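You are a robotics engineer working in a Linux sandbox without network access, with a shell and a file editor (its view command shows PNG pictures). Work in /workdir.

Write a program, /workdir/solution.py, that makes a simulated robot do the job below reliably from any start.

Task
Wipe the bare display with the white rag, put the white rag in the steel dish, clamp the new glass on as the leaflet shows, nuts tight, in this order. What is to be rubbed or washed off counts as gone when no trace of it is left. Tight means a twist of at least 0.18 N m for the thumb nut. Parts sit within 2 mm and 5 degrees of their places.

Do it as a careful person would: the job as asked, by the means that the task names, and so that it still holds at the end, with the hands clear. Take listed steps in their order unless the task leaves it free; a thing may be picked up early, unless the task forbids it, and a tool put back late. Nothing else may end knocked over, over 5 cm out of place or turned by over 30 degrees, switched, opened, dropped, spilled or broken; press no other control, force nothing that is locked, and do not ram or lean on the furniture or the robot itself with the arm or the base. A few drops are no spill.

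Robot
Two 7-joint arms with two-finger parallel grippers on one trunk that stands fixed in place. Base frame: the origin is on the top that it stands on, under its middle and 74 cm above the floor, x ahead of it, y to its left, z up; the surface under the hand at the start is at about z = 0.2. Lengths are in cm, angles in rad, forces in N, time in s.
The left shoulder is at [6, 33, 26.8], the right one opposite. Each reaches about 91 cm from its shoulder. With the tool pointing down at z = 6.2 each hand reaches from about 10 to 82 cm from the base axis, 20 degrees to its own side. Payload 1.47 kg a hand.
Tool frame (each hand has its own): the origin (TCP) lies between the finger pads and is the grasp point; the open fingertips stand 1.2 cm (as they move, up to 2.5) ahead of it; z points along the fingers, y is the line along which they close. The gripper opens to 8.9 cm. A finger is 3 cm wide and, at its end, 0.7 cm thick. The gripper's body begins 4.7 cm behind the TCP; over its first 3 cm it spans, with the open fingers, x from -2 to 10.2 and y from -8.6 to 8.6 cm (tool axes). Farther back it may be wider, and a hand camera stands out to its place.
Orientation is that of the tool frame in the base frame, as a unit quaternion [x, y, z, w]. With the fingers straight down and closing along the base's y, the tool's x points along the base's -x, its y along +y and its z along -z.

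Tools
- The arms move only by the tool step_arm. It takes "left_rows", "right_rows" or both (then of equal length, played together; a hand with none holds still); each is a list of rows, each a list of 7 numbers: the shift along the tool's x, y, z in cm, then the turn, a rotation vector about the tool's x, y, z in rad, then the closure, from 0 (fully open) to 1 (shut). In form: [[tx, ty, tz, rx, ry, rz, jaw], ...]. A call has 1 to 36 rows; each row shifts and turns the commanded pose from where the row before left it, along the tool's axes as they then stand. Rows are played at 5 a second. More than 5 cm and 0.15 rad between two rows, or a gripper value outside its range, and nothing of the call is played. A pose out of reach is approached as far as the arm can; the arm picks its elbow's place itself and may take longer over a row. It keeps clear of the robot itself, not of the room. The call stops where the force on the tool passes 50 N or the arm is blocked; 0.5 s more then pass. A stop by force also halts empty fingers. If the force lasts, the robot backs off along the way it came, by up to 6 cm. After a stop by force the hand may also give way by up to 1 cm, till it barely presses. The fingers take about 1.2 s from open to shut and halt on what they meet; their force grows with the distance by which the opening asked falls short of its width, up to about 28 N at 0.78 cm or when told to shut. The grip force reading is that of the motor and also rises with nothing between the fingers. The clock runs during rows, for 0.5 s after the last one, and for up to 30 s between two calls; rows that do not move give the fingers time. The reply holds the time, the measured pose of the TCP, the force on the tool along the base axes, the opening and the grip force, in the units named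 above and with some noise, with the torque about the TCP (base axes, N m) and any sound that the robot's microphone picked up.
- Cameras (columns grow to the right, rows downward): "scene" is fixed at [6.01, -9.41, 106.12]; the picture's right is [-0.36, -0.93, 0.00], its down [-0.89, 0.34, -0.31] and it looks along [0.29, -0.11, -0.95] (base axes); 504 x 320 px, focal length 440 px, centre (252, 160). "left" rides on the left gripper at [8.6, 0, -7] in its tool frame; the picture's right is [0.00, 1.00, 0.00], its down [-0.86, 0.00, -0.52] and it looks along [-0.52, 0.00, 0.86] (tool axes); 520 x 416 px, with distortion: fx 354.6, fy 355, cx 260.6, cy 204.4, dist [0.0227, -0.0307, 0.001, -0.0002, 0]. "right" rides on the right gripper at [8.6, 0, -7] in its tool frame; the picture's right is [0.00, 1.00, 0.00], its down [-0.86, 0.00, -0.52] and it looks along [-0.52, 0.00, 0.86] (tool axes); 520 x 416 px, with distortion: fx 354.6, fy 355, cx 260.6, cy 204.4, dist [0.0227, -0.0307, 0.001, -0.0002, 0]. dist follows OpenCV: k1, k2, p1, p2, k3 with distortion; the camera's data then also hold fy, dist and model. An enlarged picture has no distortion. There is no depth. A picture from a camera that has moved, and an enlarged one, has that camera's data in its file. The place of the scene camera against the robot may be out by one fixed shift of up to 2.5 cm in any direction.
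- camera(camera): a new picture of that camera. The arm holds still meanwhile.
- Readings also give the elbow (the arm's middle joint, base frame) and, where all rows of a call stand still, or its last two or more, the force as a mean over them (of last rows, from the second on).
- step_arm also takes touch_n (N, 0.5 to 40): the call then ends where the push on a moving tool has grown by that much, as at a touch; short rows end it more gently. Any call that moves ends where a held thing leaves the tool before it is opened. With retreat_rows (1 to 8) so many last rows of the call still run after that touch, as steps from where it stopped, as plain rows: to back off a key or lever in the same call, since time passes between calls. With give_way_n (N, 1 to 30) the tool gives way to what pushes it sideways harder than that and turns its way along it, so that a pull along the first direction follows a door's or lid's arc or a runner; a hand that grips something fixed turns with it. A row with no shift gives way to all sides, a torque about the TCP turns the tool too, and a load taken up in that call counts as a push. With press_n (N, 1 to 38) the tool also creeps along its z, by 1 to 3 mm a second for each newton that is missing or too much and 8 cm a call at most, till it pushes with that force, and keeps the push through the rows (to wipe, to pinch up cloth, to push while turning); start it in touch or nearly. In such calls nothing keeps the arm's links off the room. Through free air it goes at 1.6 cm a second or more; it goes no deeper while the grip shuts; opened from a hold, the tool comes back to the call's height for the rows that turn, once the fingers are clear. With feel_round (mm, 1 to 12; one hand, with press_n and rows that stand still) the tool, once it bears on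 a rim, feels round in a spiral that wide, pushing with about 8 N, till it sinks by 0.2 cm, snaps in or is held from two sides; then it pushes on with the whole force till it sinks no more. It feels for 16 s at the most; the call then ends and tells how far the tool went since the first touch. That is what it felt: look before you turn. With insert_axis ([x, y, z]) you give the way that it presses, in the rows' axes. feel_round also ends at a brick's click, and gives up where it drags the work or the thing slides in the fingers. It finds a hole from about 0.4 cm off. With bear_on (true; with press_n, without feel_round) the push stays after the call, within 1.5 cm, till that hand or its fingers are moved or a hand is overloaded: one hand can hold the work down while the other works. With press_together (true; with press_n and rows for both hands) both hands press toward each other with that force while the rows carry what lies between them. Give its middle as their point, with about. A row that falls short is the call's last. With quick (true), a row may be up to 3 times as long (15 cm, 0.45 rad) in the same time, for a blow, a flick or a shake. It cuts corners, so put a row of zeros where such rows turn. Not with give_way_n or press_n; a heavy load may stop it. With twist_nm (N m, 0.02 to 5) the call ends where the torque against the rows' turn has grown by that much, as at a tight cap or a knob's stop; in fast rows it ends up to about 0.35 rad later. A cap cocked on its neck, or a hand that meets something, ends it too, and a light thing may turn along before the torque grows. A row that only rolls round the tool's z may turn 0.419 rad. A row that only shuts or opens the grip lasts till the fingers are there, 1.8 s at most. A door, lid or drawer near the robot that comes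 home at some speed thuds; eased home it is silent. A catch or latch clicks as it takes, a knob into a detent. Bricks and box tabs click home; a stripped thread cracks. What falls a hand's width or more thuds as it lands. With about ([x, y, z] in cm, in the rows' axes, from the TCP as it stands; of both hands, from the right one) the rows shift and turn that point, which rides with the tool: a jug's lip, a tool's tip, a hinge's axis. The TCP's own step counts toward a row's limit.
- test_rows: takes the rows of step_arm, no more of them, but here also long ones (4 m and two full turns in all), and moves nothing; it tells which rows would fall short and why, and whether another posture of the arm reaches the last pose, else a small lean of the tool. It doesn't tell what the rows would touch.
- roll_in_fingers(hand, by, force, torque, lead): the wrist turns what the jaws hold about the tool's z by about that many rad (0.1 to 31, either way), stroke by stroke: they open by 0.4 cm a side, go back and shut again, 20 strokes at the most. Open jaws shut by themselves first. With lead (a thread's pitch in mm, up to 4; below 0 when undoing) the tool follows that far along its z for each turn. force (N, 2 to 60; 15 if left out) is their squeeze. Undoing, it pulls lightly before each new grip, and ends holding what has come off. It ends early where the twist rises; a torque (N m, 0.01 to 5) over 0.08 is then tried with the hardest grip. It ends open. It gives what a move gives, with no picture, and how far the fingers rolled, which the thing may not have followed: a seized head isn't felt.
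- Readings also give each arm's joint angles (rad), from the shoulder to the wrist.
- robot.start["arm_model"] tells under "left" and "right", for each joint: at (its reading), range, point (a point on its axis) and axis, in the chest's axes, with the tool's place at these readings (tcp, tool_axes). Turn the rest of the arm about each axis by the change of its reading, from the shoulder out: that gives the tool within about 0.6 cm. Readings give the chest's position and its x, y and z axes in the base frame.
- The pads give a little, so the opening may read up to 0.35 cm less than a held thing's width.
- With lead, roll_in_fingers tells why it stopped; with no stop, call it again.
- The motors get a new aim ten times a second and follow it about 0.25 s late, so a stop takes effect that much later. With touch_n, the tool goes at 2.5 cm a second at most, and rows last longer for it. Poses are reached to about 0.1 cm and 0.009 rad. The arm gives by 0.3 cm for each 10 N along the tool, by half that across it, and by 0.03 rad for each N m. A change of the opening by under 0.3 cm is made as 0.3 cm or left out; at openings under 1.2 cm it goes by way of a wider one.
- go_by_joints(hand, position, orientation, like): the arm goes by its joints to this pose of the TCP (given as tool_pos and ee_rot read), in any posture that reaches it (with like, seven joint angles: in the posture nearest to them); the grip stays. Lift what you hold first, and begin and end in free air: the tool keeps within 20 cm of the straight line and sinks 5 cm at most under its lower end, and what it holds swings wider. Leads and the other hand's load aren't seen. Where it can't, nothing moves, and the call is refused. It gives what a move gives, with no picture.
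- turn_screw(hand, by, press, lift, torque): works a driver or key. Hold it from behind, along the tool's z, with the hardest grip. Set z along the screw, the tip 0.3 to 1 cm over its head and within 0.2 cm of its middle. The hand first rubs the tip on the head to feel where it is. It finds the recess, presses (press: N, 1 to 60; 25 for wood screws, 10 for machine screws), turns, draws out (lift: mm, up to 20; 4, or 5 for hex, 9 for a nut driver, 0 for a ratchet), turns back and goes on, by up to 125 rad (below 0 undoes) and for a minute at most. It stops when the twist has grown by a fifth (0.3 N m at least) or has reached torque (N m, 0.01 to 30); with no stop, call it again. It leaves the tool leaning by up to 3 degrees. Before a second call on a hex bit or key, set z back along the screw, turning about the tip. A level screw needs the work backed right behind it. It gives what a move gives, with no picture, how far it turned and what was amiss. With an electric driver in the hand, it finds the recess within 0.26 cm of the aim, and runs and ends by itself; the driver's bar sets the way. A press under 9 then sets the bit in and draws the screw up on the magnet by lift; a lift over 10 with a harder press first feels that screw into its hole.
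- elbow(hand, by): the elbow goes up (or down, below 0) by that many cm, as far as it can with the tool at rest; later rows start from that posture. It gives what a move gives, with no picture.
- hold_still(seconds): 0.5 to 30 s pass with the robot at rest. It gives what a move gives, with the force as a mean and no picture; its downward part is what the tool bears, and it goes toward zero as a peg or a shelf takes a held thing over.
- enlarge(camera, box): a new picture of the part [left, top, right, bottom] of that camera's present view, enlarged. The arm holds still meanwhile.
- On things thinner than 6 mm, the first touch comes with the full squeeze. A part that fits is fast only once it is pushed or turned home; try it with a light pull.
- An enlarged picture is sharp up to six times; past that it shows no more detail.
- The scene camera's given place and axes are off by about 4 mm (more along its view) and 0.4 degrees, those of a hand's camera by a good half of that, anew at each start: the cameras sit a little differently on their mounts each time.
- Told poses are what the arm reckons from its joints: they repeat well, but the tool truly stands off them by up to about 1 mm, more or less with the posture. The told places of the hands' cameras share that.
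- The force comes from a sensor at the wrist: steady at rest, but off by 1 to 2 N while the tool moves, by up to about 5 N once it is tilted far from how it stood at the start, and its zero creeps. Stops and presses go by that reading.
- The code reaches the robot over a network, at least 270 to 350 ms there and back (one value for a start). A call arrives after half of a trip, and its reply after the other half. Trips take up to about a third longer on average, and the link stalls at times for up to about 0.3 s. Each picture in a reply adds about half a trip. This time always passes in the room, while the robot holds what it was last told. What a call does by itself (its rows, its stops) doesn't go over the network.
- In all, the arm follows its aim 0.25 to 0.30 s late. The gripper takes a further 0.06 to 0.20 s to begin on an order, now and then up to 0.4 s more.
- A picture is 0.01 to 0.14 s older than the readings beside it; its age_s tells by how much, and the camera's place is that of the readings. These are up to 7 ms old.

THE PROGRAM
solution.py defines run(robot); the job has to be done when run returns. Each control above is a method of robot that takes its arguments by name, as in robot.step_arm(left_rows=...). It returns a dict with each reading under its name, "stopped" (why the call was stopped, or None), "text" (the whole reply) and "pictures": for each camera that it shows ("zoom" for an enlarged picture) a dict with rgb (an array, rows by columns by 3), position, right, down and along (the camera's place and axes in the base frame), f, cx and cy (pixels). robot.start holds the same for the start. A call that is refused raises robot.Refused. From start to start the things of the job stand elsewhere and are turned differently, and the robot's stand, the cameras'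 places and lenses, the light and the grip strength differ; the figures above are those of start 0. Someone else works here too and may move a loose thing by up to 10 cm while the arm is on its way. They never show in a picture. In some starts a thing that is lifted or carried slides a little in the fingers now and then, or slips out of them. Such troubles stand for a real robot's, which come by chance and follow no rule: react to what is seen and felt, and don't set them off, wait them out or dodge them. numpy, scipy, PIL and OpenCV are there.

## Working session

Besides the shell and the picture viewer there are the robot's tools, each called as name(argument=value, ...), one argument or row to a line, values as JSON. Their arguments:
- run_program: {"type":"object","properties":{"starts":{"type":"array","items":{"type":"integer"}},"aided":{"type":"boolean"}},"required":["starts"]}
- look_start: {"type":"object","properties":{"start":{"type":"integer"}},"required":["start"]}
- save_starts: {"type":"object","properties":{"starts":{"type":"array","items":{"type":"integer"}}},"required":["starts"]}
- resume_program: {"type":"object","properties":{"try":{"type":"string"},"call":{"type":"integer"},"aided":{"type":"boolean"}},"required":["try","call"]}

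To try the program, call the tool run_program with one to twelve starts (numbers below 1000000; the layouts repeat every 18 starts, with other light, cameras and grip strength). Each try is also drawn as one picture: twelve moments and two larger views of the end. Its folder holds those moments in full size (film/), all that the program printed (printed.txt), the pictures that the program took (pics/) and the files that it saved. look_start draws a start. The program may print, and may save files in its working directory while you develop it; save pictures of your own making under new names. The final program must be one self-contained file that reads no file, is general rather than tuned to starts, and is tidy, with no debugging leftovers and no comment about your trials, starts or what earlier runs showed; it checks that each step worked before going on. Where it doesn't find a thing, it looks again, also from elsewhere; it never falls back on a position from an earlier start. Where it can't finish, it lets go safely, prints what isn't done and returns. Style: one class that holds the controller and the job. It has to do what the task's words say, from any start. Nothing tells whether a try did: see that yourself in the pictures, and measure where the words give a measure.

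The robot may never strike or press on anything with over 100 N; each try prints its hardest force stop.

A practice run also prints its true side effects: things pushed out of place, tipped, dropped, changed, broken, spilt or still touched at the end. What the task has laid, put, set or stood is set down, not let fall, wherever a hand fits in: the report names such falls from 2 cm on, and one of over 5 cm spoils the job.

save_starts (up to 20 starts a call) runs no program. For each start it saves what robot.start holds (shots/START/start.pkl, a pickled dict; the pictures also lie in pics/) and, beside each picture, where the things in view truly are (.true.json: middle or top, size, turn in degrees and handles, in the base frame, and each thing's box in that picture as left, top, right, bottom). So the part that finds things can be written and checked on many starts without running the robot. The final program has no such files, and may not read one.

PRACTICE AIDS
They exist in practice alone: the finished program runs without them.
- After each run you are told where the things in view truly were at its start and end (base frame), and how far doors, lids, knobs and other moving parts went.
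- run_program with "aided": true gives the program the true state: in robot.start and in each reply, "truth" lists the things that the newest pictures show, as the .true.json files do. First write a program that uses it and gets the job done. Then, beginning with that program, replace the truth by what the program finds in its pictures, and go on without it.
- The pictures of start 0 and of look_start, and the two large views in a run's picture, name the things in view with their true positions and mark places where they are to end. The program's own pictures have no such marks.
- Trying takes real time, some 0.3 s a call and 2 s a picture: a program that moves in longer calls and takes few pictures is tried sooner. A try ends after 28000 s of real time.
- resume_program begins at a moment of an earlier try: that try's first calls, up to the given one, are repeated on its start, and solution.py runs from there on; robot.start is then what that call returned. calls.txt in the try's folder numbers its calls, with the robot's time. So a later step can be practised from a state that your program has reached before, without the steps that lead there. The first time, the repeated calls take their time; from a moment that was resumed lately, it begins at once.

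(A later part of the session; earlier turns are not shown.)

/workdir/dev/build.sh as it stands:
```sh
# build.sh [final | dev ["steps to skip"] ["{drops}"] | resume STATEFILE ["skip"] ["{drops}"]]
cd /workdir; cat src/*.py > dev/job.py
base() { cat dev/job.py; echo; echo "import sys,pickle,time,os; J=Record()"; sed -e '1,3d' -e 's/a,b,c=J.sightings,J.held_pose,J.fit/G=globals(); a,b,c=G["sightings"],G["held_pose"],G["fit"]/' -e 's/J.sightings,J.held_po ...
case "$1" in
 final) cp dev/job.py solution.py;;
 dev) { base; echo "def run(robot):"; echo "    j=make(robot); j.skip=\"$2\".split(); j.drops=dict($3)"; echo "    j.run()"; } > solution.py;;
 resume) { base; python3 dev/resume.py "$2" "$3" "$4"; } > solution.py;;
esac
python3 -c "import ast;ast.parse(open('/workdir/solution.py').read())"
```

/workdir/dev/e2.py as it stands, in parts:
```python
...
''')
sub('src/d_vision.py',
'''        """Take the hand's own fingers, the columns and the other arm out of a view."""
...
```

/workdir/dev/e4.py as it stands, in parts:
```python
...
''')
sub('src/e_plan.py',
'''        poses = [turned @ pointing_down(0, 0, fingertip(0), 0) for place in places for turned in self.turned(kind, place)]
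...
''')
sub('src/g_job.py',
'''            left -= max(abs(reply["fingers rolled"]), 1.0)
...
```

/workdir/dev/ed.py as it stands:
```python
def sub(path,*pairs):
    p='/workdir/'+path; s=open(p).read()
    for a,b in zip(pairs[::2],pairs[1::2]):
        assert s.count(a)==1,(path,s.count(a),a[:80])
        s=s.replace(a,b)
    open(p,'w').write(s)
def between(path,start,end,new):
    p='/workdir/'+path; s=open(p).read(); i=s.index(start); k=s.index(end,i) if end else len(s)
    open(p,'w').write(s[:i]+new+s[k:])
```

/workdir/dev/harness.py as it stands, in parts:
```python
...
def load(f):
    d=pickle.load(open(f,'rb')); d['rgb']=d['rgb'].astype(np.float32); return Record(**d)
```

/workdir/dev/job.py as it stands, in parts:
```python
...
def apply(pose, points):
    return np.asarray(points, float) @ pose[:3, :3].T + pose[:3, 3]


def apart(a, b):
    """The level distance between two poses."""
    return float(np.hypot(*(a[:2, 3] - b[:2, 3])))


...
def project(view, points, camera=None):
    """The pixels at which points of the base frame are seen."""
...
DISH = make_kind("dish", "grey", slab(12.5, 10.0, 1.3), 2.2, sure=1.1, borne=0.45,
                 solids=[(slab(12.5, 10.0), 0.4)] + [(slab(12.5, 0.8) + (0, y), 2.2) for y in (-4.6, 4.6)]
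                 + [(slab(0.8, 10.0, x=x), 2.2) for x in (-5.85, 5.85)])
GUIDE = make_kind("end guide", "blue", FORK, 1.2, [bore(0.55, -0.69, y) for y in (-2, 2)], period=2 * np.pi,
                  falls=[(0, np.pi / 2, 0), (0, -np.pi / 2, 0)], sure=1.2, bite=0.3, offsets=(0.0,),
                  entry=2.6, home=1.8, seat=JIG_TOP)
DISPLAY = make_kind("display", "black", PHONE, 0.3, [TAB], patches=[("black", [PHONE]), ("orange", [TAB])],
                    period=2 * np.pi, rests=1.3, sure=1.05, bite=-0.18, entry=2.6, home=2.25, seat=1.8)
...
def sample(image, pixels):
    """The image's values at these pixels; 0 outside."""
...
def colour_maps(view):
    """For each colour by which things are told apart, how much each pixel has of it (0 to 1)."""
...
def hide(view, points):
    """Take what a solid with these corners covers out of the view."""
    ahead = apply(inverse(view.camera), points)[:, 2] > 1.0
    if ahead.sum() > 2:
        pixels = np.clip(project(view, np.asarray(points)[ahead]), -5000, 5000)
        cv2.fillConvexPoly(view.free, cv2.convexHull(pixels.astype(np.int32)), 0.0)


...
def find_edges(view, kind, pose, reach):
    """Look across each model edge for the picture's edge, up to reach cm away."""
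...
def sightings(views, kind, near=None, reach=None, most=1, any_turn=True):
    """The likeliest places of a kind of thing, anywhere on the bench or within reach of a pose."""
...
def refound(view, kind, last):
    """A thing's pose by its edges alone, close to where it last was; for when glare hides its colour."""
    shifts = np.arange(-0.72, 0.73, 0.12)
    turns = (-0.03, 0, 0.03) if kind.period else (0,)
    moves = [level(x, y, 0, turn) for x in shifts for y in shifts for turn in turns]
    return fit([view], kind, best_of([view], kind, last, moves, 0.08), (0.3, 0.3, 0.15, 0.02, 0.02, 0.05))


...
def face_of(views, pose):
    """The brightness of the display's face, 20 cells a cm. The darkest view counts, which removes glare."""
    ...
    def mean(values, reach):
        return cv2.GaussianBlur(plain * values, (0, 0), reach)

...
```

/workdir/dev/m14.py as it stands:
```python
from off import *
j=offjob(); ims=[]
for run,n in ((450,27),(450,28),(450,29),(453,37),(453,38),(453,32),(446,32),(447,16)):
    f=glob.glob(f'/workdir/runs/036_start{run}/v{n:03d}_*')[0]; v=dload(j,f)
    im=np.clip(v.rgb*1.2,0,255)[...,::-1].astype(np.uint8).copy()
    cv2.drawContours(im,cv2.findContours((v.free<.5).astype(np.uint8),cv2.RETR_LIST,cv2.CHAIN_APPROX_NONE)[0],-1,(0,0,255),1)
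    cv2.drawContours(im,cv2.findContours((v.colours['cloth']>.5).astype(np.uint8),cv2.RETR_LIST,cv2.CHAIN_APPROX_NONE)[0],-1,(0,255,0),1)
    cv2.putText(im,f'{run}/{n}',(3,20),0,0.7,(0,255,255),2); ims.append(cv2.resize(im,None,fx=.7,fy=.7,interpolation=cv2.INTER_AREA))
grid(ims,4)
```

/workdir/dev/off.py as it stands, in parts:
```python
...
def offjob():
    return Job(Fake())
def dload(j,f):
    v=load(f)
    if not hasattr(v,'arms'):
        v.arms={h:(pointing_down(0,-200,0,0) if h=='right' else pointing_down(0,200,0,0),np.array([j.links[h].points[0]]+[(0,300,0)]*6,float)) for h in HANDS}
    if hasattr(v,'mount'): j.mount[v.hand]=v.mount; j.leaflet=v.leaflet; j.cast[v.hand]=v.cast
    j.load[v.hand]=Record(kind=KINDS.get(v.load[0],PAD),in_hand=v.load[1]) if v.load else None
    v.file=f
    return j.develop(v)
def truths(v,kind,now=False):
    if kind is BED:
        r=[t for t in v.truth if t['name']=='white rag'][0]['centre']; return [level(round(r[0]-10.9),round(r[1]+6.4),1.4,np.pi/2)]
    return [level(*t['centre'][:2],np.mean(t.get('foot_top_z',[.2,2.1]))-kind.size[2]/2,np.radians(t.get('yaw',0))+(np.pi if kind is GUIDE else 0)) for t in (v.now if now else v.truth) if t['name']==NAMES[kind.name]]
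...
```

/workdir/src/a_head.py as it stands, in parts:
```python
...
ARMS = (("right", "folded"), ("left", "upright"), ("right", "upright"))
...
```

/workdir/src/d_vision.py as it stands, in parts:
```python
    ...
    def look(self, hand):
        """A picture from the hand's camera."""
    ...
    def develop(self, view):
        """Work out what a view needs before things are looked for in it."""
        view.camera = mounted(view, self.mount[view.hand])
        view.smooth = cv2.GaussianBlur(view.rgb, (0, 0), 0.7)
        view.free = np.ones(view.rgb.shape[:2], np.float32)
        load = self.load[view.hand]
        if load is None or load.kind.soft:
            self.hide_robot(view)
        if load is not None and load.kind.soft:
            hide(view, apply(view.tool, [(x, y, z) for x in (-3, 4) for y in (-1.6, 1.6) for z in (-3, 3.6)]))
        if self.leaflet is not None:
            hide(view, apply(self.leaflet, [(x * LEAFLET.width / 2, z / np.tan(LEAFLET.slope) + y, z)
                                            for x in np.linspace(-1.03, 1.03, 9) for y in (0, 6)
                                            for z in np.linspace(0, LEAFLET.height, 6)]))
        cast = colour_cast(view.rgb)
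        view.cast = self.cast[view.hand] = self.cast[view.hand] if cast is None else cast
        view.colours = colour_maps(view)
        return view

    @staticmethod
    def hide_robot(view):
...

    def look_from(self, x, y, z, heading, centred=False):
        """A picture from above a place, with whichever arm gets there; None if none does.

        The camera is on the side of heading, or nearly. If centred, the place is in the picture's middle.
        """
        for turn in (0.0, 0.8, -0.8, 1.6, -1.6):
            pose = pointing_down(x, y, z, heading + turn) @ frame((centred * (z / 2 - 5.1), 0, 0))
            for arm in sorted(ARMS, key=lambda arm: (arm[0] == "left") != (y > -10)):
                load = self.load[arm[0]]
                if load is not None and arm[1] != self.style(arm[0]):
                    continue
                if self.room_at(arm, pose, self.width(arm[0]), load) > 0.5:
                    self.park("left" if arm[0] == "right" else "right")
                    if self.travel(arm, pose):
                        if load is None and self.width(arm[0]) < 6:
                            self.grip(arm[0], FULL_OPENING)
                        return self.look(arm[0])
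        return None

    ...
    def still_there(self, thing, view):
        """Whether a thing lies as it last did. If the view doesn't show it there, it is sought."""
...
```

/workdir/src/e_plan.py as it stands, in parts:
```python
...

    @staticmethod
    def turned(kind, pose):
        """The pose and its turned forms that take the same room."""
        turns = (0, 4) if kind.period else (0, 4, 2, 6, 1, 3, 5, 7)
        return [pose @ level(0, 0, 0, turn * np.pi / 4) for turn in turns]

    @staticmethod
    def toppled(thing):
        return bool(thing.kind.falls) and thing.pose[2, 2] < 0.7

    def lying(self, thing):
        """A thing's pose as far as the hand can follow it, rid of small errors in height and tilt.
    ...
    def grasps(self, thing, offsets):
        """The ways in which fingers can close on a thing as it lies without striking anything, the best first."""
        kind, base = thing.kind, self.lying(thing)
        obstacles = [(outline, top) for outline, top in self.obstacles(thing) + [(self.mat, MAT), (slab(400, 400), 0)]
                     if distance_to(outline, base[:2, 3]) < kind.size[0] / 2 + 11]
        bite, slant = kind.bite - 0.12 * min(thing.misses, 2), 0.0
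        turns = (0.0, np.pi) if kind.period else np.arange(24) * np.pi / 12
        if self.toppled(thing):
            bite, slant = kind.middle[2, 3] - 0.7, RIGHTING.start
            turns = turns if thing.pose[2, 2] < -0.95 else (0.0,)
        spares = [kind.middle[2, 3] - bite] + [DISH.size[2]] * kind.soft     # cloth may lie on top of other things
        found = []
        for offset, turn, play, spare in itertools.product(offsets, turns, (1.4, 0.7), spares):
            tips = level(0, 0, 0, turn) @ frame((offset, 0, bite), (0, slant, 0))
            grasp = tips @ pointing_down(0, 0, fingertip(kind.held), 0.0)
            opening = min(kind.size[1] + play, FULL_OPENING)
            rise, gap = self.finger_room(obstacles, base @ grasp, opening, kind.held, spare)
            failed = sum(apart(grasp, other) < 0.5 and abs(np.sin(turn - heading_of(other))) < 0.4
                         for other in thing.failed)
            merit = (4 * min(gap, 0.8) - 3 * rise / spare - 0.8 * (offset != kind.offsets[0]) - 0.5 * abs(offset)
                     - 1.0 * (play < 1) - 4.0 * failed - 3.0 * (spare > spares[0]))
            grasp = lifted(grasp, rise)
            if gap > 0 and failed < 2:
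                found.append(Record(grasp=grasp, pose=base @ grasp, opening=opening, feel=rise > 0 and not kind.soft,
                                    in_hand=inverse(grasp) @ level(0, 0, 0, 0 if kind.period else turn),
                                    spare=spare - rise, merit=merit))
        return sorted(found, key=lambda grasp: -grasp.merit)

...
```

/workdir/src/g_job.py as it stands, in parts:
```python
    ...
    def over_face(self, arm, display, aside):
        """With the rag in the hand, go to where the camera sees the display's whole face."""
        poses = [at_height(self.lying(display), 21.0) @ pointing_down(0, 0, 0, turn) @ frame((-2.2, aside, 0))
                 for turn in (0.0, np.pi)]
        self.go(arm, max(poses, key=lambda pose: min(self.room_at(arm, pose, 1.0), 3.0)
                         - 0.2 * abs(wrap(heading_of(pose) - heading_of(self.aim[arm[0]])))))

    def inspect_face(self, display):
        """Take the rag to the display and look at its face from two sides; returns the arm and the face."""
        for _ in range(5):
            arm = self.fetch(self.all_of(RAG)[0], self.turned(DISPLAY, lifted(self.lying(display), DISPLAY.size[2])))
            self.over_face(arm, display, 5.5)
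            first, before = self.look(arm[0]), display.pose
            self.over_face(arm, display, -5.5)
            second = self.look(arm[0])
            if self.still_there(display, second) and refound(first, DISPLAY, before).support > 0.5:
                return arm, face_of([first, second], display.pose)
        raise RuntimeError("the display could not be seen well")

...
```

View /workdir/dev/m.png

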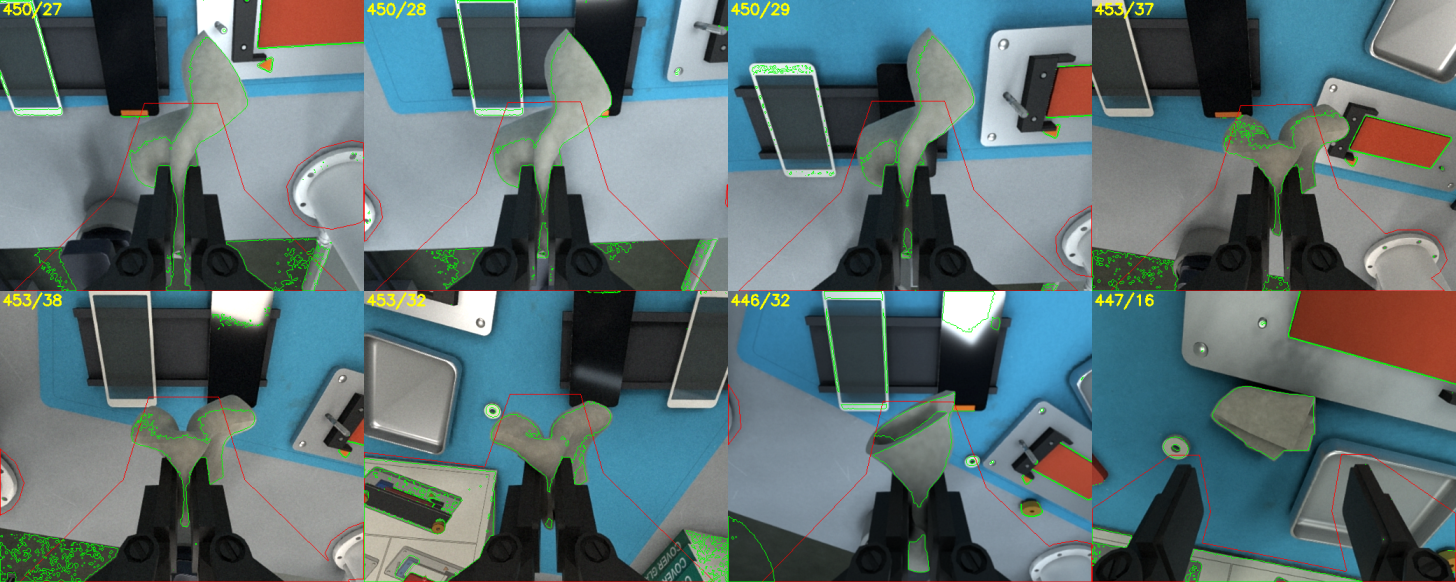

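```bash
cd /workdir/dev && cat > e5.py <<'EOF'
from ed import *
sub('src/d_vision.py',
'''        if load is not None and load.kind.soft:
            hide(view, apply(view.tool, [(x, y, z) for x in (-3, 4) for y in (-1.6, 1.6) for z in (-3, 3.6)]))
''','',
'''        view.colours = colour_maps(view)
''','''        view.colours = colour_maps(view)
        if load is not None and load.kind.soft:
            self.hide_rag(view)
''',
'''    def look_from(self''','''    @staticmethod
    def hide_rag(view):
        """Take the held rag out of a view: the room about the fingertips, and all cloth that joins onto them."""
        hide(view, apply(view.tool, [(x, y, z) for x in (-3, 4) for y in (-1.6, 1.6) for z in (-3, 3.6)]))
        cloth = cv2.morphologyEx((view.colours["cloth"] > 0.5).astype(np.uint8), cv2.MORPH_OPEN, np.ones((9, 9)))
        labels = cv2.connectedComponents(cloth)[1].astype(np.float32)
        fold = project(view, apply(view.tool, [(x, y, 2.6) for x in (0, 1, 2) for y in (-0.5, 0, 0.5)]))
        rag = np.isin(labels, sample(labels, np.round(fold))) & (cloth > 0)
        view.free[cv2.dilate(rag.astype(np.uint8), np.ones((21, 21))) > 0] = 0.0

    def look_from(self''',
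'''            for arm in sorted(ARMS, key=lambda arm: (arm[0] == "left") != (y > -10)):
''','''            for arm in sorted(ARMS, key=lambda arm: (self.load[arm[0]] is not None, (arm[0] == "left") != (y > -10))):
''',
'''with whichever arm gets there; None if none does.''','''with whichever arm gets there, an empty one first; None if none does.''')
between('src/g_job.py','''            self.over_face(arm, display, 5.5)''','''        raise RuntimeError("the display could not be seen well")''',
'''            views, before = [], display.pose
            for aside in (5.5, -5.5):
                self.over_face(arm, display, aside)
                views.append(self.look(arm[0]))
            other, clearer = sorted(views, key=lambda view: round(3 * find_edges(view, DISPLAY, before, 0.1).seen.mean()))
            if self.still_there(display, clearer) and refound(other, DISPLAY, before).support > 0.5:
                return arm, face_of(views, display.pose)
''')
sub('src/g_job.py','''            other, clearer = sorted(views, key=lambda view: round(3 * find_edges(view, DISPLAY, before, 0.1).seen.mean()))
''','''            shown = [find_edges(view, DISPLAY, before, 0.1).seen.mean() for view in views]
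            clearer, other = views if shown[0] > shown[1] + 0.1 else views[::-1]
''')
sub('src/e_plan.py','[DISH.size[2]] * kind.soft     #','[GUIDE.entry] * kind.soft      #')
EOF
python3 e5.py; cd ..; sh dev/build.sh dev; awk 'length>120' src/*.py; cd dev; sed -i 's/(447,16)/(444,15)/; /cloth/d' m14.py; python3 m14.py; cat > p7.py <<'EOF'
from off import *
j=offjob()
for d in sorted(glob.glob('/workdir/runs/036_*')):
    out=[]
    for f in sorted(glob.glob(d+'/v*inspect_face.pkl')):
        v=dload(j,f); T=truths(v,DISPLAY)
        if not T: continue
        T=T[-1]; a=refound(v,DISPLAY,T); s=sightings([v],DISPLAY,T,1.0,any_turn=False)[0]
        ok=(s.score+s.support>DISPLAY.sure and s.seen>.4) or (a.support>.8 and a.seen>.4)
        out.append('%d/%d%s%s'%(a.support*99,a.seen*99,'' if ok else '!','?'*int(apart(s.pose,T)>.5)))
    print(d[-3:],' '.join(out))
EOF
python3 p7.py
```

```text
444 94/88 92/89 79/76!? 71/77 75/76!? 76/77 94/69 82/75 90/71 93/75 89/70 83/75 91/70 92/75
445 91/74 90/69 93/57 90/66 92/60 92/65 89/60 97/67? 89/69 92/72 96/74 93/73 99/75 91/75 97/74
446 83/58 59/82 95/76 73/67! 69/68 96/75 80/68 82/67 89/77 82/67 88/75 77/67 83/64 48/55! 87/75 73/65! 95/75 75/68 86/76 77/67 82/62 68/67 93/76 73/69
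447 82/67? 84/69 93/65 86/65 96/62 85/68 97/64 88/64
448 90/72 99/71 91/74 89/72 99/71 86/53 95/65 91/52 89/70 93/65 88/74 96/64 88/73 96/64 89/73 97/63
449 66/79 67/79 62/89 62/89 93/79 80/71 97/78 84/70 99/77 97/68 97/67 97/72 95/75 97/75 94/74 93/74 95/75
450 95/74 94/69 94/71 94/71 84/69 95/74 92/51? 95/46 97/64 92/25!? 93/70 63/26!? 91/67 59/21!? 90/66 84/58
451 
452 83/55 71/76 88/55 96/57? 81/54 96/56 87/67 87/71 92/69 88/71 91/65 93/66 90/68 90/71
453 89/73 90/69 92/69 90/67 93/71 94/69 96/57 85/70 91/57 92/69 90/58 95/55? 75/57? 95/65 68/61 99/52? 79/57? 89/69 83/54? 93/64 77/64 91/69 82/46 67/64! 64/66
454 97/55? 91/56? 99/68 91/64 95/70 63/76!? 85/63 93/65? 93/58 60/82!? 95/69 90/63? 88/69 90/62? 90/69
455 95/75 97/71 71/74!? 93/64 96/69 92/54 99/66? 70/77 93/74 96/58 97/75 91/56 99/75 96/56
```

View /workdir/dev/m.png

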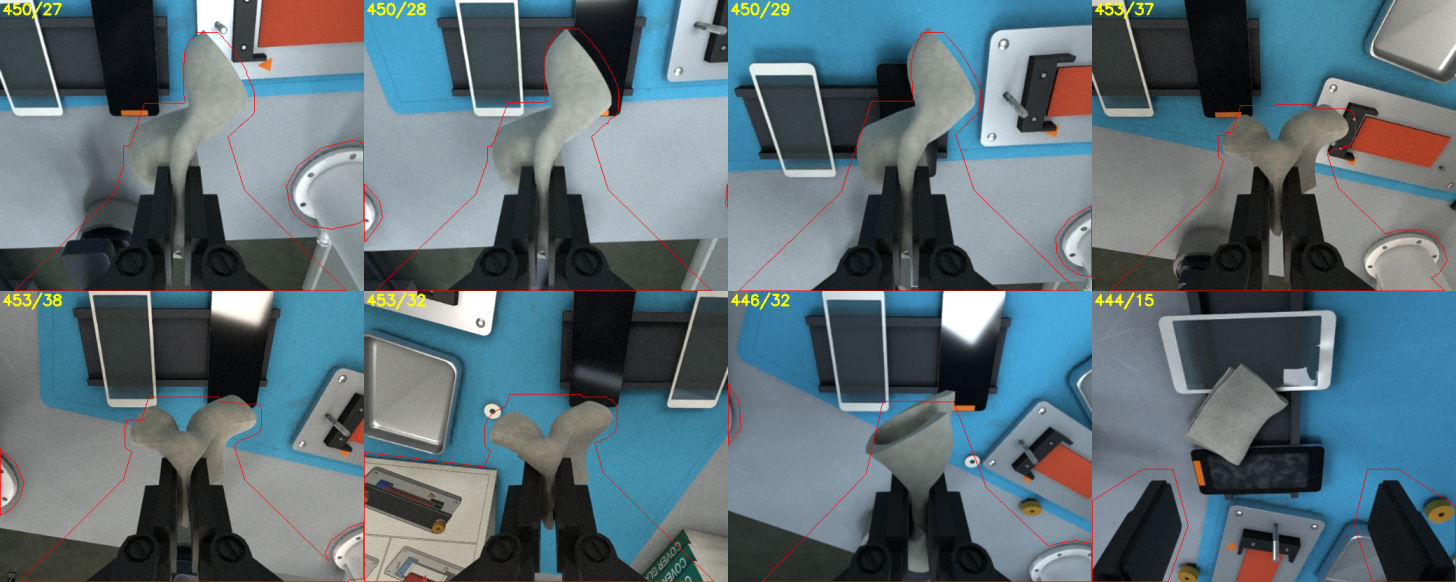

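```bash
cd /workdir && sh dev/build.sh dev "turn_nut secure_nut guide display glass pad plate washer nut" "rag=1" && tail -4 solution.py
```

```text
    d=pickle.load(open(f,'rb')); d['rgb']=d['rgb'].astype(np.float32); return Record(**d)
def run(robot):
    j=make(robot); j.skip="turn_nut secure_nut guide display glass pad plate washer nut".split(); j.drops=dict(rag=1)
    j.run()
```

run_program(
  starts=[450,451,453,456,457,458,459,460,461,462,463,464],
  aided=true,
)

```text
start 450: the program ran to its end; ended at 412 s after 188 calls; force stops 0; side effects: none; picture: runs/037_start450/film.png
truly, at the start (base frame, cm): white rag middle [38.9, -31.3, 1.5], its own corners [[40.6, -28.7, 2.2], [41.4, -29.4, 1.6], [41.2, -29.4, 1.0], [39.9, -29.1, 0.5]], 31% lying open; bare display middle [25.2, -6.4, 1.5], turned -3.0 degrees; dish top [41.5, -19.8, 0.6], turned -90.0 degrees; end guide middle [29.3, -68.9, 0.7], turned 98.0 degrees; cover glass middle [25.8, 4.6, 1.4], turned -3.0 degrees; silicone pad middle [39.5, -45.8, 0.6], turned 40.0 degrees; pressure plate middle [19.2, -51.3, 0.6], turned 13.0 degrees; nylon washer middle [39.6, -36.8, 0.5], turned -12.0 degrees; nylon washer middle [34.6, -54.9, 0.5], turned 113.0 degrees; thumb nut middle [47.2, -4.2, 0.9], turned 62.0 degrees; thumb nut middle [42.7, 9.1, 0.9], turned -75.0 degrees; glass rest middle [25.6, -0.4, 0.8], turned -93.0 degrees; steel dish middle [41.5, -19.8, 1.3], turned -90.0 degrees
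truly, at the end (base frame, cm): white rag middle [40.4, -21.2, 2.2], its own corners [[42.4, -24.0, 2.0], [39.5, -25.0, 1.5], [39.6, -23.7, 0.9], [43.7, -18.1, 0.9]], 43% lying open; bare display middle [26.2, -5.9, 1.5], turned 3.0 degrees; dish top [41.5, -19.8, 0.6], turned -90.0 degrees; end guide middle [29.3, -68.9, 0.7], turned 98.0 degrees; cover glass middle [25.6, 5.2, 1.4], turned 3.0 degrees; silicone pad middle [39.5, -45.8, 0.6], turned 40.0 degrees; pressure plate middle [19.2, -51.3, 0.6], turned 13.0 degrees; nylon washer middle [34.6, -54.9, 0.5], turned 113.0 degrees; thumb nut middle [47.2, -4.2, 0.9], turned 62.0 degrees; thumb nut middle [42.7, 9.1, 0.9], turned -75.0 degrees; leaflet middle [61.4, -36.8, 13.5], turned -101.0 degrees
The job is done.

start 451: the program ran to its end; ended at 394 s after 168 calls; force stops 0; side effects: none; picture: runs/037_start451/film.png
truly, at the start (base frame, cm): white rag middle [38.9, -26.4, 1.5], its own corners [[40.5, -23.7, 2.2], [41.4, -24.4, 1.6], [41.2, -24.4, 1.0], [39.9, -24.1, 0.5]], 31% lying open; bare display middle [27.8, 4.2, 1.5], turned -7.0 degrees; dish top [41.5, -14.8, 0.6], turned -90.0 degrees; end guide middle [29.4, -52.3, 0.8], turned -50.0 degrees; cover glass middle [29.2, 15.1, 1.4], turned -7.0 degrees; silicone pad middle [44.2, -38.4, 0.6], turned -108.0 degrees; pressure plate middle [19.9, -42.8, 0.6], turned -97.0 degrees; nylon washer middle [52.5, -52.1, 0.5], turned 175.0 degrees; nylon washer middle [36.5, -57.0, 0.5], turned 56.0 degrees; thumb nut middle [40.3, 7.3, 0.9], turned -169.0 degrees; thumb nut middle [45.6, -4.8, 0.9], turned -149.0 degrees; steel dish middle [41.5, -14.8, 1.3], turned -90.0 degrees; glass rest middle [28.6, 10.1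, 0.8], turned -97.0 degrees; leaflet middle [64.0, -27.3, 13.5], turned -98.0 degrees
truly, at the end (base frame, cm): white rag middle [40.4, -14.4, 1.7], its own corners [[40.9, -18.8, 1.1], [39.4, -18.2, 1.0], [43.7, -13.1, 0.9], [45.0, -12.7, 1.1]], 56% lying open; bare display middle [28.0, 4.1, 1.5], turned -7.0 degrees; dish top [41.5, -14.8, 0.6], turned -90.0 degrees; end guide middle [29.4, -52.3, 0.8], turned -50.0 degrees; cover glass middle [29.3, 15.3, 1.4], turned -5.0 degrees; silicone pad middle [44.2, -38.4, 0.6], turned -108.0 degrees; pressure plate middle [19.9, -42.8, 0.6], turned -97.0 degrees; nylon washer middle [52.5, -52.1, 0.5], turned 175.0 degrees; nylon washer middle [36.5, -57.0, 0.5], turned 56.0 degrees; thumb nut middle [40.3, 7.3, 0.9], turned -169.0 degrees; thumb nut middle [45.6, -4.8, 0.9], turned -149.0 degrees; glass rest middle [28.8, 10.1, 0.8], turned -96.0 degrees
The job is done.

start 453: the program ran to its end; ended at 396 s after 165 calls; force stops 0; side effects: none; picture: runs/037_start453/film.png
truly, at the start (base frame, cm): white rag middle [38.9, -26.4, 1.5], its own corners [[40.5, -23.7, 2.2], [41.4, -24.4, 1.6], [41.2, -24.4, 1.0], [39.9, -24.1, 0.5]], 31% lying open; bare display middle [30.9, 2.0, 1.5], turned 15.0 degrees; dish top [42.5, -16.5, 0.6], turned 175.0 degrees; end guide middle [31.0, -55.4, 0.8], turned -175.0 degrees; cover glass middle [28.0, 12.6, 1.4], turned 15.0 degrees; silicone pad middle [35.2, -41.2, 0.6], turned -68.0 degrees; pressure plate middle [21.7, -45.1, 0.6], turned -90.0 degrees; nylon washer middle [42.0, -7.1, 0.5], turned -74.0 degrees; nylon washer middle [47.0, -25.6, 0.5], turned -16.0 degrees; thumb nut middle [45.0, -35.9, 0.9], turned 165.0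 degrees; thumb nut middle [46.1, 0.8, 0.9], turned -15.0 degrees; steel dish middle [42.5, -16.5, 1.3], turned 175.0 degrees; leaflet middle [63.2, -24.7, 13.5], turned -83.0 degrees; glass rest middle [29.3, 7.8, 0.8], turned -75.0 degrees
truly, at the end (base frame, cm): white rag middle [42.4, -17.4, 1.8], its own corners [[45.3, -13.7, 0.9], [44.6, -13.7, 1.7], [44.5, -21.1, 2.5], [44.6, -21.1, 1.9]], 51% lying open; bare display middle [30.9, 2.0, 1.5], turned 15.0 degrees; dish top [42.5, -16.5, 0.6], turned 175.0 degrees; end guide middle [31.0, -55.4, 0.8], turned -175.0 degrees; cover glass middle [28.0, 12.6, 1.4], turned 15.0 degrees; silicone pad middle [35.2, -41.2, 0.6], turned -68.0 degrees; pressure plate middle [21.7, -45.1, 0.6], turned -90.0 degrees; nylon washer middle [42.0, -7.1, 0.5], turned -74.0 degrees; nylon washer middle [47.0, -25.6, 0.5], turned -16.0 degrees; thumb nut middle [45.0, -35.9, 0.9], turned 165.0 degrees; thumb nut middle [46.1, 0.8, 0.9], turned -15.0 degrees; stock carton middle [65.1, 31.4, 7.5], turned 3.0 degrees; stock carton middle [65.3, 31.7, 4.5], turned 0.0 degrees
The job is done.

start 456: the program ran to its end; ended at 480 s after 210 calls; force stops 0; side effects: none; picture: runs/037_start456/film.png
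truly, at the start (base frame, cm): white rag middle [33.9, -31.3, 1.5], its own corners [[35.6, -28.7, 2.2], [36.4, -29.4, 1.6], [36.2, -29.4, 1.0], [34.9, -29.1, 0.5]], 31% lying open; bare display middle [17.1, -1.6, 1.5], turned 1.0 degrees; dish top [36.5, -19.8, 0.6], turned -90.0 degrees; end guide middle [42.1, -62.2, 0.8], turned -79.0 degrees; cover glass middle [16.9, 9.4, 1.4], turned 1.0 degrees; silicone pad middle [24.6, -44.9, 0.6], turned -82.0 degrees; pressure plate middle [15.4, -61.6, 0.6], turned -177.0 degrees; nylon washer middle [33.1, -43.6, 0.5], turned 71.0 degrees; thumb nut middle [32.9, -3.9, 0.9], turned 105.0 degrees; thumb nut middle [27.8, 0.9, 0.9], turned 0.0 degrees; glass rest middle [17.0, 4.4, 0.8], turned -89.0 degrees; steel dish middle [36.5, -19.8, 1.3], turned -90.0 degrees; leaflet middle [57.6, -16.4, 13.5], turned -85.0 degrees
truly, at the end (base frame, cm): white rag middle [36.6, -18.6, 1.6], its own corners [[34.3, -14.1, 0.9], [36.5, -18.1, 1.0], [35.0, -23.0, 1.1], [33.3, -21.3, 1.6]], 58% lying open; bare display middle [17.2, -1.4, 1.5], turned 0.0 degrees; dish top [36.5, -19.8, 0.6], turned -90.0 degrees; end guide middle [42.1, -62.2, 0.8], turned -79.0 degrees; cover glass middle [17.0, 9.4, 1.4], turned 1.0 degrees; silicone pad middle [24.6, -44.9, 0.6], turned -82.0 degrees; pressure plate middle [15.4, -61.6, 0.6], turned -177.0 degrees; thumb nut middle [32.9, -3.9, 0.9], turned 105.0 degrees; thumb nut middle [27.8, 0.9, 0.9], turned 0.0 degrees; stock carton middle [60.1, 26.4, 7.5], turned 3.0 degrees; stock carton middle [60.3, 26.7, 4.5], turned 0.0 degrees; stock carton middle [60.5, 27.0, 1.5], turned -2.0 degrees; steel dish middle [36.5, -19.8, 1.3], turned -90.0 degrees
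The job is done.

start 457: the program ran to its end; ended at 341 s after 143 calls; force stops 0; side effects: none; picture: runs/037_start457/film.png
truly, at the start (base frame, cm): white rag middle [38.9, -21.4, 1.5], its own corners [[40.6, -18.7, 2.2], [41.4, -19.4, 1.6], [41.2, -19.4, 1.0], [39.9, -19.1, 0.5]], 31% lying open; bare display middle [29.6, 9.2, 1.5], turned 23.0 degrees; dish top [41.5, -9.8, 0.6], turned -90.0 degrees; end guide middle [23.1, -55.1, 0.8], turned -136.0 degrees; cover glass middle [25.2, 19.3, 1.4], turned 23.0 degrees; silicone pad middle [38.8, -32.7, 0.6], turned -115.0 degrees; pressure plate middle [19.7, -34.1, 0.6], turned -88.0 degrees; nylon washer middle [44.5, -44.9, 0.5], turned 93.0 degrees; nylon washer middle [31.8, -49.5, 0.5], turned -41.0 degrees; thumb nut middle [33.5, 0.3, 0.9], turned 75.0 degrees; thumb nut middle [42.0, 7.1, 0.9], turned 33.0 degrees; leaflet middle [65.3, -14.0, 13.5], turned -94.0 degrees; steel dish middle [41.5, -9.8, 1.3], turned -90.0 degrees; glass rest middle [27.2, 14.7, 0.8], turned -67.0 degrees
truly, at the end (base frame, cm): white rag middle [41.3, -10.3, 1.4], its own corners [[45.9, -9.0, 1.3], [45.4, -9.4, 1.9], [40.3, -14.5, 2.2], [40.9, -14.6, 1.3]], 55% lying open; bare display middle [29.6, 9.2, 1.5], turned 24.0 degrees; dish top [41.5, -9.8, 0.6], turned -90.0 degrees; end guide middle [23.1, -55.1, 0.8], turned -136.0 degrees; cover glass middle [25.2, 19.3, 1.4], turned 23.0 degrees; silicone pad middle [38.8, -32.7, 0.6], turned -115.0 degrees; pressure plate middle [19.7, -34.1, 0.6], turned -88.0 degrees; thumb nut middle [33.5, 0.3, 0.9], turned 75.0 degrees; thumb nut middle [42.0, 7.1, 0.9], turned 33.0 degrees; glass rest middle [27.2, 14.7, 0.8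], turned -67.0 degrees; stock carton middle [65.1, 36.4, 7.5], turned 3.0 degrees; stock carton middle [65.3, 36.7, 4.5], turned 0.0 degrees; stock carton middle [65.5, 37.0, 1.5], turned -2.0 degrees
The job is done.

start 458: the program ran to its end; ended at 345 s after 151 calls; force stops 0; side effects: none; picture: runs/037_start458/film.png
truly, at the start (base frame, cm): white rag middle [38.9, -26.4, 1.5], its own corners [[40.5, -23.7, 2.2], [41.4, -24.4, 1.6], [41.2, -24.4, 1.0], [39.9, -24.1, 0.5]], 31% lying open; bare display middle [24.1, -0.9, 1.5], turned -14.0 degrees; dish top [42.5, -8.4, 0.6], turned -179.0 degrees; end guide middle [44.4, -33.3, 0.8], turned 25.0 degrees; cover glass middle [26.8, 9.8, 1.4], turned -14.0 degrees; silicone pad middle [40.2, -44.1, 0.6], turned -22.0 degrees; pressure plate middle [19.6, -54.9, 0.6], turned -121.0 degrees; nylon washer middle [38.1, -60.6, 0.5], turned 148.0 degrees; nylon washer middle [32.7, -52.2, 0.5], turned -69.0 degrees; thumb nut middle [20.1, -14.7, 0.9], turned 90.0 degrees; thumb nut middle [40.5, 4.5, 0.9], turned 125.0 degrees; steel dish middle [42.5, -8.4, 1.3], turned -179.0 degrees; leaflet middle [64.2, -18.1, 13.5], turned -98.0 degrees; glass rest middle [25.6, 4.9, 0.8], turned -104.0 degrees; stock carton middle [65.1, 31.4, 7.5], turned 3.0 degrees; stock carton middle [65.3, 31.7, 4.5], turned 0.0 degrees
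truly, at the end (base frame, cm): white rag middle [41.6, -7.6, 1.6], its own corners [[42.0, -12.2, 1.0], [42.7, -12.0, 1.7], [37.6, -6.3, 2.0], [37.4, -6.3, 1.4]], 54% lying open; bare display middle [24.0, -0.6, 1.5], turned -12.0 degrees; dish top [42.5, -8.4, 0.6], turned -179.0 degrees; end guide middle [44.4, -33.3, 0.8], turned 25.0 degrees; cover glass middle [26.8, 9.8, 1.4], turned -14.0 degrees; silicone pad middle [40.2, -44.1, 0.6], turned -22.0 degrees; pressure plate middle [19.6, -54.9, 0.6], turned -121.0 degrees; nylon washer middle [38.1, -60.6, 0.5], turned 148.0 degrees; nylon washer middle [32.7, -52.2, 0.5], turned -69.0 degrees; thumb nut middle [20.1, -14.7, 0.9], turned 90.0 degrees; thumb nut middle [40.5, 4.5, 0.9], turned 125.0 degrees
The job is done.

start 459: the program ran to its end; ended at 339 s after 148 calls; force stops 0; side effects: none; picture: runs/037_start459/film.png
truly, at the start (base frame, cm): white rag middle [38.9, -31.4, 1.5], its own corners [[40.5, -28.7, 2.2], [41.4, -29.4, 1.6], [41.2, -29.4, 1.0], [39.9, -29.1, 0.5]], 31% lying open; bare display middle [23.6, -3.2, 1.5], turned 10.0 degrees; dish top [39.6, -18.7, 0.6], turned -80.0 degrees; end guide middle [42.3, -67.3, 0.8], turned 36.0 degrees; cover glass middle [21.6, 7.6, 1.4], turned 10.0 degrees; silicone pad middle [39.8, -43.8, 0.6], turned -94.0 degrees; pressure plate middle [28.7, -59.0, 0.6], turned 88.0 degrees; nylon washer middle [20.2, -32.6, 0.5], turned -132.0 degrees; nylon washer middle [53.3, -44.5, 0.5], turned -148.0 degrees; thumb nut middle [34.4, -3.4, 0.9], turned 92.0 degrees; thumb nut middle [38.9, -5.5, 0.9], turned -86.0 degrees; steel dish middle [39.6, -18.7, 1.3], turned -80.0 degrees; leaflet middle [63.9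, -17.6, 13.5], turned -96.0 degrees; glass rest middle [22.5, 2.7, 0.8], turned -80.0 degrees
truly, at the end (base frame, cm): white rag middle [37.6, -16.4, 1.8], its own corners [[34.6, -15.4, 4.0], [35.1, -15.5, 4.5], [40.8, -13.2, 2.3], [39.8, -12.9, 1.2]], 48% lying open; bare display middle [23.6, -3.8, 1.5], turned 8.0 degrees; dish top [39.6, -18.7, 0.6], turned -80.0 degrees; end guide middle [42.3, -67.3, 0.8], turned 36.0 degrees; cover glass middle [21.6, 7.6, 1.4], turned 10.0 degrees; silicone pad middle [39.8, -43.8, 0.6], turned -94.0 degrees; pressure plate middle [28.7, -59.0, 0.6], turned 88.0 degrees; nylon washer middle [20.2, -32.6, 0.5], turned -132.0 degrees; thumb nut middle [34.4, -3.4, 0.9], turned 92.0 degrees; thumb nut middle [38.9, -5.5, 0.9], turned -86.0 degrees
The job is done.

start 460: the program ran to its end; ended at 288 s after 126 calls; force stops 0; side effects: none; picture: runs/037_start460/film.png
truly, at the start (base frame, cm): white rag middle [38.9, -26.4, 1.5], its own corners [[40.5, -23.7, 2.2], [41.4, -24.4, 1.6], [41.2, -24.4, 1.0], [39.9, -24.1, 0.5]], 31% lying open; bare display middle [27.9, 0.8, 1.5], turned 24.0 degrees; dish top [41.5, -14.8, 0.6], turned -90.0 degrees; end guide middle [41.0, -42.4, 0.8], turned -4.0 degrees; cover glass middle [23.5, 10.8, 1.4], turned 24.0 degrees; silicone pad middle [32.8, -41.3, 0.6], turned -96.0 degrees; pressure plate middle [22.6, -53.2, 0.6], turned 103.0 degrees; nylon washer middle [49.6, -32.9, 0.5], turned -119.0 degrees; nylon washer middle [31.8, -57.8, 0.5], turned -159.0 degrees; thumb nut middle [43.4, 9.8, 0.9], turned -111.0 degrees; thumb nut middle [40.5, -2.2, 0.9], turned 111.0 degrees; glass rest middle [25.5, 6.3, 0.8], turned -66.0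 degrees; steel dish middle [41.5, -14.8, 1.3], turned -90.0 degrees
truly, at the end (base frame, cm): white rag middle [41.0, -16.3, 1.6], its own corners [[40.8, -11.2, 1.1], [40.1, -13.3, 0.9], [37.7, -19.4, 0.9], [36.8, -17.5, 2.7]], 59% lying open; bare display middle [27.9, 0.8, 1.5], turned 24.0 degrees; dish top [41.5, -14.8, 0.6], turned -90.0 degrees; cover glass middle [23.4, 10.8, 1.4], turned 24.0 degrees; pressure plate middle [22.6, -53.2, 0.6], turned 103.0 degrees; nylon washer middle [49.6, -32.9, 0.5], turned -119.0 degrees; thumb nut middle [43.4, 9.8, 0.9], turned -111.0 degrees; thumb nut middle [40.5, -2.2, 0.9], turned 111.0 degrees; stock carton middle [65.1, 31.4, 7.5], turned 3.0 degrees; stock carton middle [65.3, 31.7, 4.5], turned 0.0 degrees
The job is done.

start 461: the program ran to its end; ended at 351 s after 148 calls; force stops 0; side effects: none; picture: runs/037_start461/film.png
truly, at the start (base frame, cm): white rag middle [38.9, -26.3, 1.5], its own corners [[40.6, -23.7, 2.2], [41.4, -24.4, 1.6], [41.2, -24.4, 1.0], [39.9, -24.1, 0.5]], 31% lying open; bare display middle [20.2, 2.6, 1.5], turned -13.0 degrees; dish top [41.5, -14.8, 0.6], turned -90.0 degrees; end guide middle [35.1, -59.5, 0.8], turned -66.0 degrees; cover glass middle [22.6, 13.3, 1.4], turned -13.0 degrees; silicone pad middle [45.2, -41.6, 0.6], turned 129.0 degrees; pressure plate middle [19.6, -58.3, 0.6], turned 133.0 degrees; nylon washer middle [48.1, -56.0, 0.5], turned 157.0 degrees; thumb nut middle [36.7, 17.2, 0.9], turned 102.0 degrees; thumb nut middle [22.1, -6.9, 0.9], turned -56.0 degrees; steel dish middle [41.5, -14.8, 1.3], turned -90.0 degrees; glass rest middle [21.5, 8.5, 0.8], turned -103.0 degrees; leaflet middle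 [64.3, -27.4, 13.5], turned -88.0 degrees
truly, at the end (base frame, cm): white rag middle [41.0, -16.0, 1.7], its own corners [[45.6, -15.6, 1.3], [44.9, -15.3, 3.1], [40.1, -19.6, 1.9], [39.7, -20.5, 1.3]], 53% lying open; bare display middle [20.7, 2.3, 1.5], turned -20.0 degrees; dish top [41.5, -14.8, 0.6], turned -90.0 degrees; end guide middle [35.1, -59.5, 0.8], turned -66.0 degrees; cover glass middle [24.5, 12.9, 1.4], turned -21.0 degrees; silicone pad middle [45.2, -41.6, 0.6], turned 129.0 degrees; pressure plate middle [19.6, -58.3, 0.6], turned 133.0 degrees; thumb nut middle [36.7, 17.2, 0.9], turned 102.0 degrees; thumb nut middle [22.1, -6.9, 0.9], turned -56.0 degrees
The job is done.

start 462: the program ran to its end; ended at 502 s after 230 calls; force stops 0; side effects: none; picture: runs/037_start462/film.png
truly, at the start (base frame, cm): white rag middle [38.9, -21.4, 1.5], its own corners [[40.6, -18.7, 2.2], [41.4, -19.4, 1.6], [41.2, -19.4, 1.0], [39.9, -19.1, 0.5]], 31% lying open; bare display middle [24.4, 1.8, 1.5], turned 17.0 degrees; dish top [41.5, -9.8, 0.6], turned -90.0 degrees; end guide middle [47.0, -45.8, 0.8], turned 50.0 degrees; cover glass middle [21.3, 12.3, 1.4], turned 17.0 degrees; silicone pad middle [35.6, -36.0, 0.6], turned -113.0 degrees; pressure plate middle [24.7, -41.2, 0.6], turned -86.0 degrees; nylon washer middle [45.3, -21.4, 0.5], turned 79.0 degrees; nylon washer middle [39.3, -26.2, 0.5], turned -143.0 degrees; thumb nut middle [19.3, -18.8, 0.8], turned 79.0 degrees; thumb nut middle [45.1, 1.0, 0.9], turned -46.0 degrees; leaflet middle [63.0, -8.0, 13.5], turned -80.0 degrees; steel dish middle [41.5, -9.8, 1.3], turned -90.0 degrees; glass rest middle [22.7, 7.5, 0.8], turned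 -73.0 degrees; heat tape roll middle [68.5, -67.0, 1.0], turned -90.0 degrees
truly, at the end (base frame, cm): white rag middle [40.9, -11.1, 1.3], its own corners [[36.7, -7.3, 3.0], [45.6, -7.3, 1.1], [45.7, -14.9, 0.9], [36.8, -14.9, 2.7]], 90% lying open; bare display middle [24.4, 1.8, 1.5], turned 17.0 degrees; dish top [41.4, -9.8, 0.6], turned -90.0 degrees; end guide middle [47.0, -45.8, 0.8], turned 50.0 degrees; cover glass middle [21.3, 12.3, 1.4], turned 17.0 degrees; silicone pad middle [35.6, -36.0, 0.6], turned -113.0 degrees; pressure plate middle [24.7, -41.2, 0.6], turned -86.0 degrees; nylon washer middle [45.3, -21.4, 0.5], turned 79.0 degrees; nylon washer middle [39.3, -26.2, 0.5], turned -143.0 degrees; thumb nut middle [19.3, -18.8, 0.8], turned 79.0 degrees; thumb nut middle [45.1, 1.0, 0.9], turned -46.0 degrees; stock carton middle [65.1, 36.4, 7.5], turned 3.0 degrees; stock carton middle [65.3, 36.7, 4.5], turned 0.0 degrees; stock carton middle [65.5, 37.0, 1.5], turned -2.0 degrees
Not done
The job is done.

start 463: the program ran to its end; ended at 338 s after 151 calls; force stops 0; side effects: none; picture: runs/037_start463/film.png
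truly, at the start (base frame, cm): white rag middle [33.9, -26.3, 1.5], its own corners [[35.6, -23.7, 2.2], [36.4, -24.4, 1.6], [36.2, -24.4, 1.0], [34.9, -24.1, 0.5]], 31% lying open; bare display middle [17.8, 0.0, 1.5], turned 12.0 degrees; dish top [36.5, -14.8, 0.6], turned -90.0 degrees; end guide middle [36.7, -34.2, 0.8], turned 88.0 degrees; cover glass middle [15.5, 10.7, 1.4], turned 12.0 degrees; silicone pad middle [37.4, -56.5, 0.6], turned 94.0 degrees; pressure plate middle [17.2, -48.2, 0.6], turned -100.0 degrees; nylon washer middle [26.2, -54.5, 0.5], turned -86.0 degrees; nylon washer middle [31.4, -45.3, 0.5], turned -172.0 degrees; thumb nut middle [14.7, -17.3, 0.9], turned -105.0 degrees; steel dish middle [36.5, -14.8, 1.3], turned -90.0 degrees; leaflet middle [55.9, -32.8, 13.5], turned -92.0 degrees; glass rest middle [16.5, 5.8, 0.8], turned -78.0 degrees
truly, at the end (base frame, cm): white rag middle [36.4, -15.4, 1.6], its own corners [[36.8, -15.3, 1.1], [32.1, -19.1, 1.1], [33.2, -11.5, 0.9], [39.8, -11.8, 0.9]], 71% lying open; bare display middle [17.8, 0.0, 1.5], turned 13.0 degrees; dish top [36.5, -14.8, 0.6], turned -90.0 degrees; end guide middle [36.7, -34.2, 0.8], turned 88.0 degrees; cover glass middle [15.5, 10.7, 1.4], turned 12.0 degrees; silicone pad middle [37.4, -56.5, 0.6], turned 94.0 degrees; pressure plate middle [17.2, -48.2, 0.6], turned -100.0 degrees; thumb nut middle [34.7, 22.3, 0.9], turned -3.0 degrees; thumb nut middle [14.7, -17.3, 0.9], turned -105.0 degrees; stock carton middle [60.3, 31.7, 4.5], turned 0.0 degrees; stock carton middle [60.5, 32.0, 1.5], turned -2.0 degrees
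The job is done.

start 464: the program ran to its end; ended at 467 s after 198 calls; force stops 0; side effects: none; picture: runs/037_start464/film.png
truly, at the start (base frame, cm): white rag middle [33.9, -21.3, 1.5], its own corners [[35.6, -18.7, 2.2], [36.4, -19.4, 1.6], [36.2, -19.4, 1.0], [34.9, -19.1, 0.5]], 31% lying open; bare display middle [28.3, 7.0, 1.5], turned 31.0 degrees; dish top [36.1, -10.9, 0.6], turned -18.0 degrees; end guide middle [39.8, -43.7, 0.8], turned -175.0 degrees; cover glass middle [22.6, 16.4, 1.4], turned 31.0 degrees; silicone pad middle [27.3, -40.3, 0.6], turned -94.0 degrees; pressure plate middle [18.0, -47.7, 0.6], turned -87.0 degrees; nylon washer middle [17.0, -2.6, 0.5], turned -121.0 degrees; nylon washer middle [38.3, -53.1, 0.5], turned -129.0 degrees; thumb nut middle [14.8, -15.5, 0.9], turned -29.0 degrees; thumb nut middle [44.6, 6.3, 0.9], turned -127.0 degrees; leaflet middle [59.5, -13.7, 13.5], turned -93.0 degrees; steel dish middle [36.1, -10.9, 1.3], turned -18.0 degrees; glass rest middle [25.2, 12.1, 0.8], turned -59.0 degrees
truly, at the end (base frame, cm): white rag middle [35.7, -12.3, 2.1], its own corners [[35.2, -16.2, 3.1], [36.3, -15.3, 1.1], [39.2, -12.0, 1.2], [38.5, -12.8, 1.6]], 40% lying open; bare display middle [28.3, 7.1, 1.5], turned 31.0 degrees; dish top [36.1, -10.9, 0.6], turned -18.0 degrees; end guide middle [39.8, -43.7, 0.8], turned -175.0 degrees; cover glass middle [22.6, 16.4, 1.4], turned 31.0 degrees; silicone pad middle [27.3, -40.3, 0.6], turned -94.0 degrees; pressure plate middle [18.0, -47.7, 0.6], turned -87.0 degrees; nylon washer middle [17.0, -2.6, 0.5], turned -121.0 degrees; nylon washer middle [38.3, -53.1, 0.5], turned -129.0 degrees; thumb nut middle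 [14.8, -15.5, 0.9], turned -29.0 degrees; thumb nut middle [44.6, 6.3, 0.9], turned -127.0 degrees; stock carton middle [60.1, 36.4, 7.5], turned 3.0 degrees; stock carton middle [60.3, 36.7, 4.5], turned 0.0 degrees; stock carton middle [60.5, 37.0, 1.5], turned -2.0 degrees; glass rest middle [25.2, 12.1, 0.8], turned -59.0 degrees
The job is done.
```

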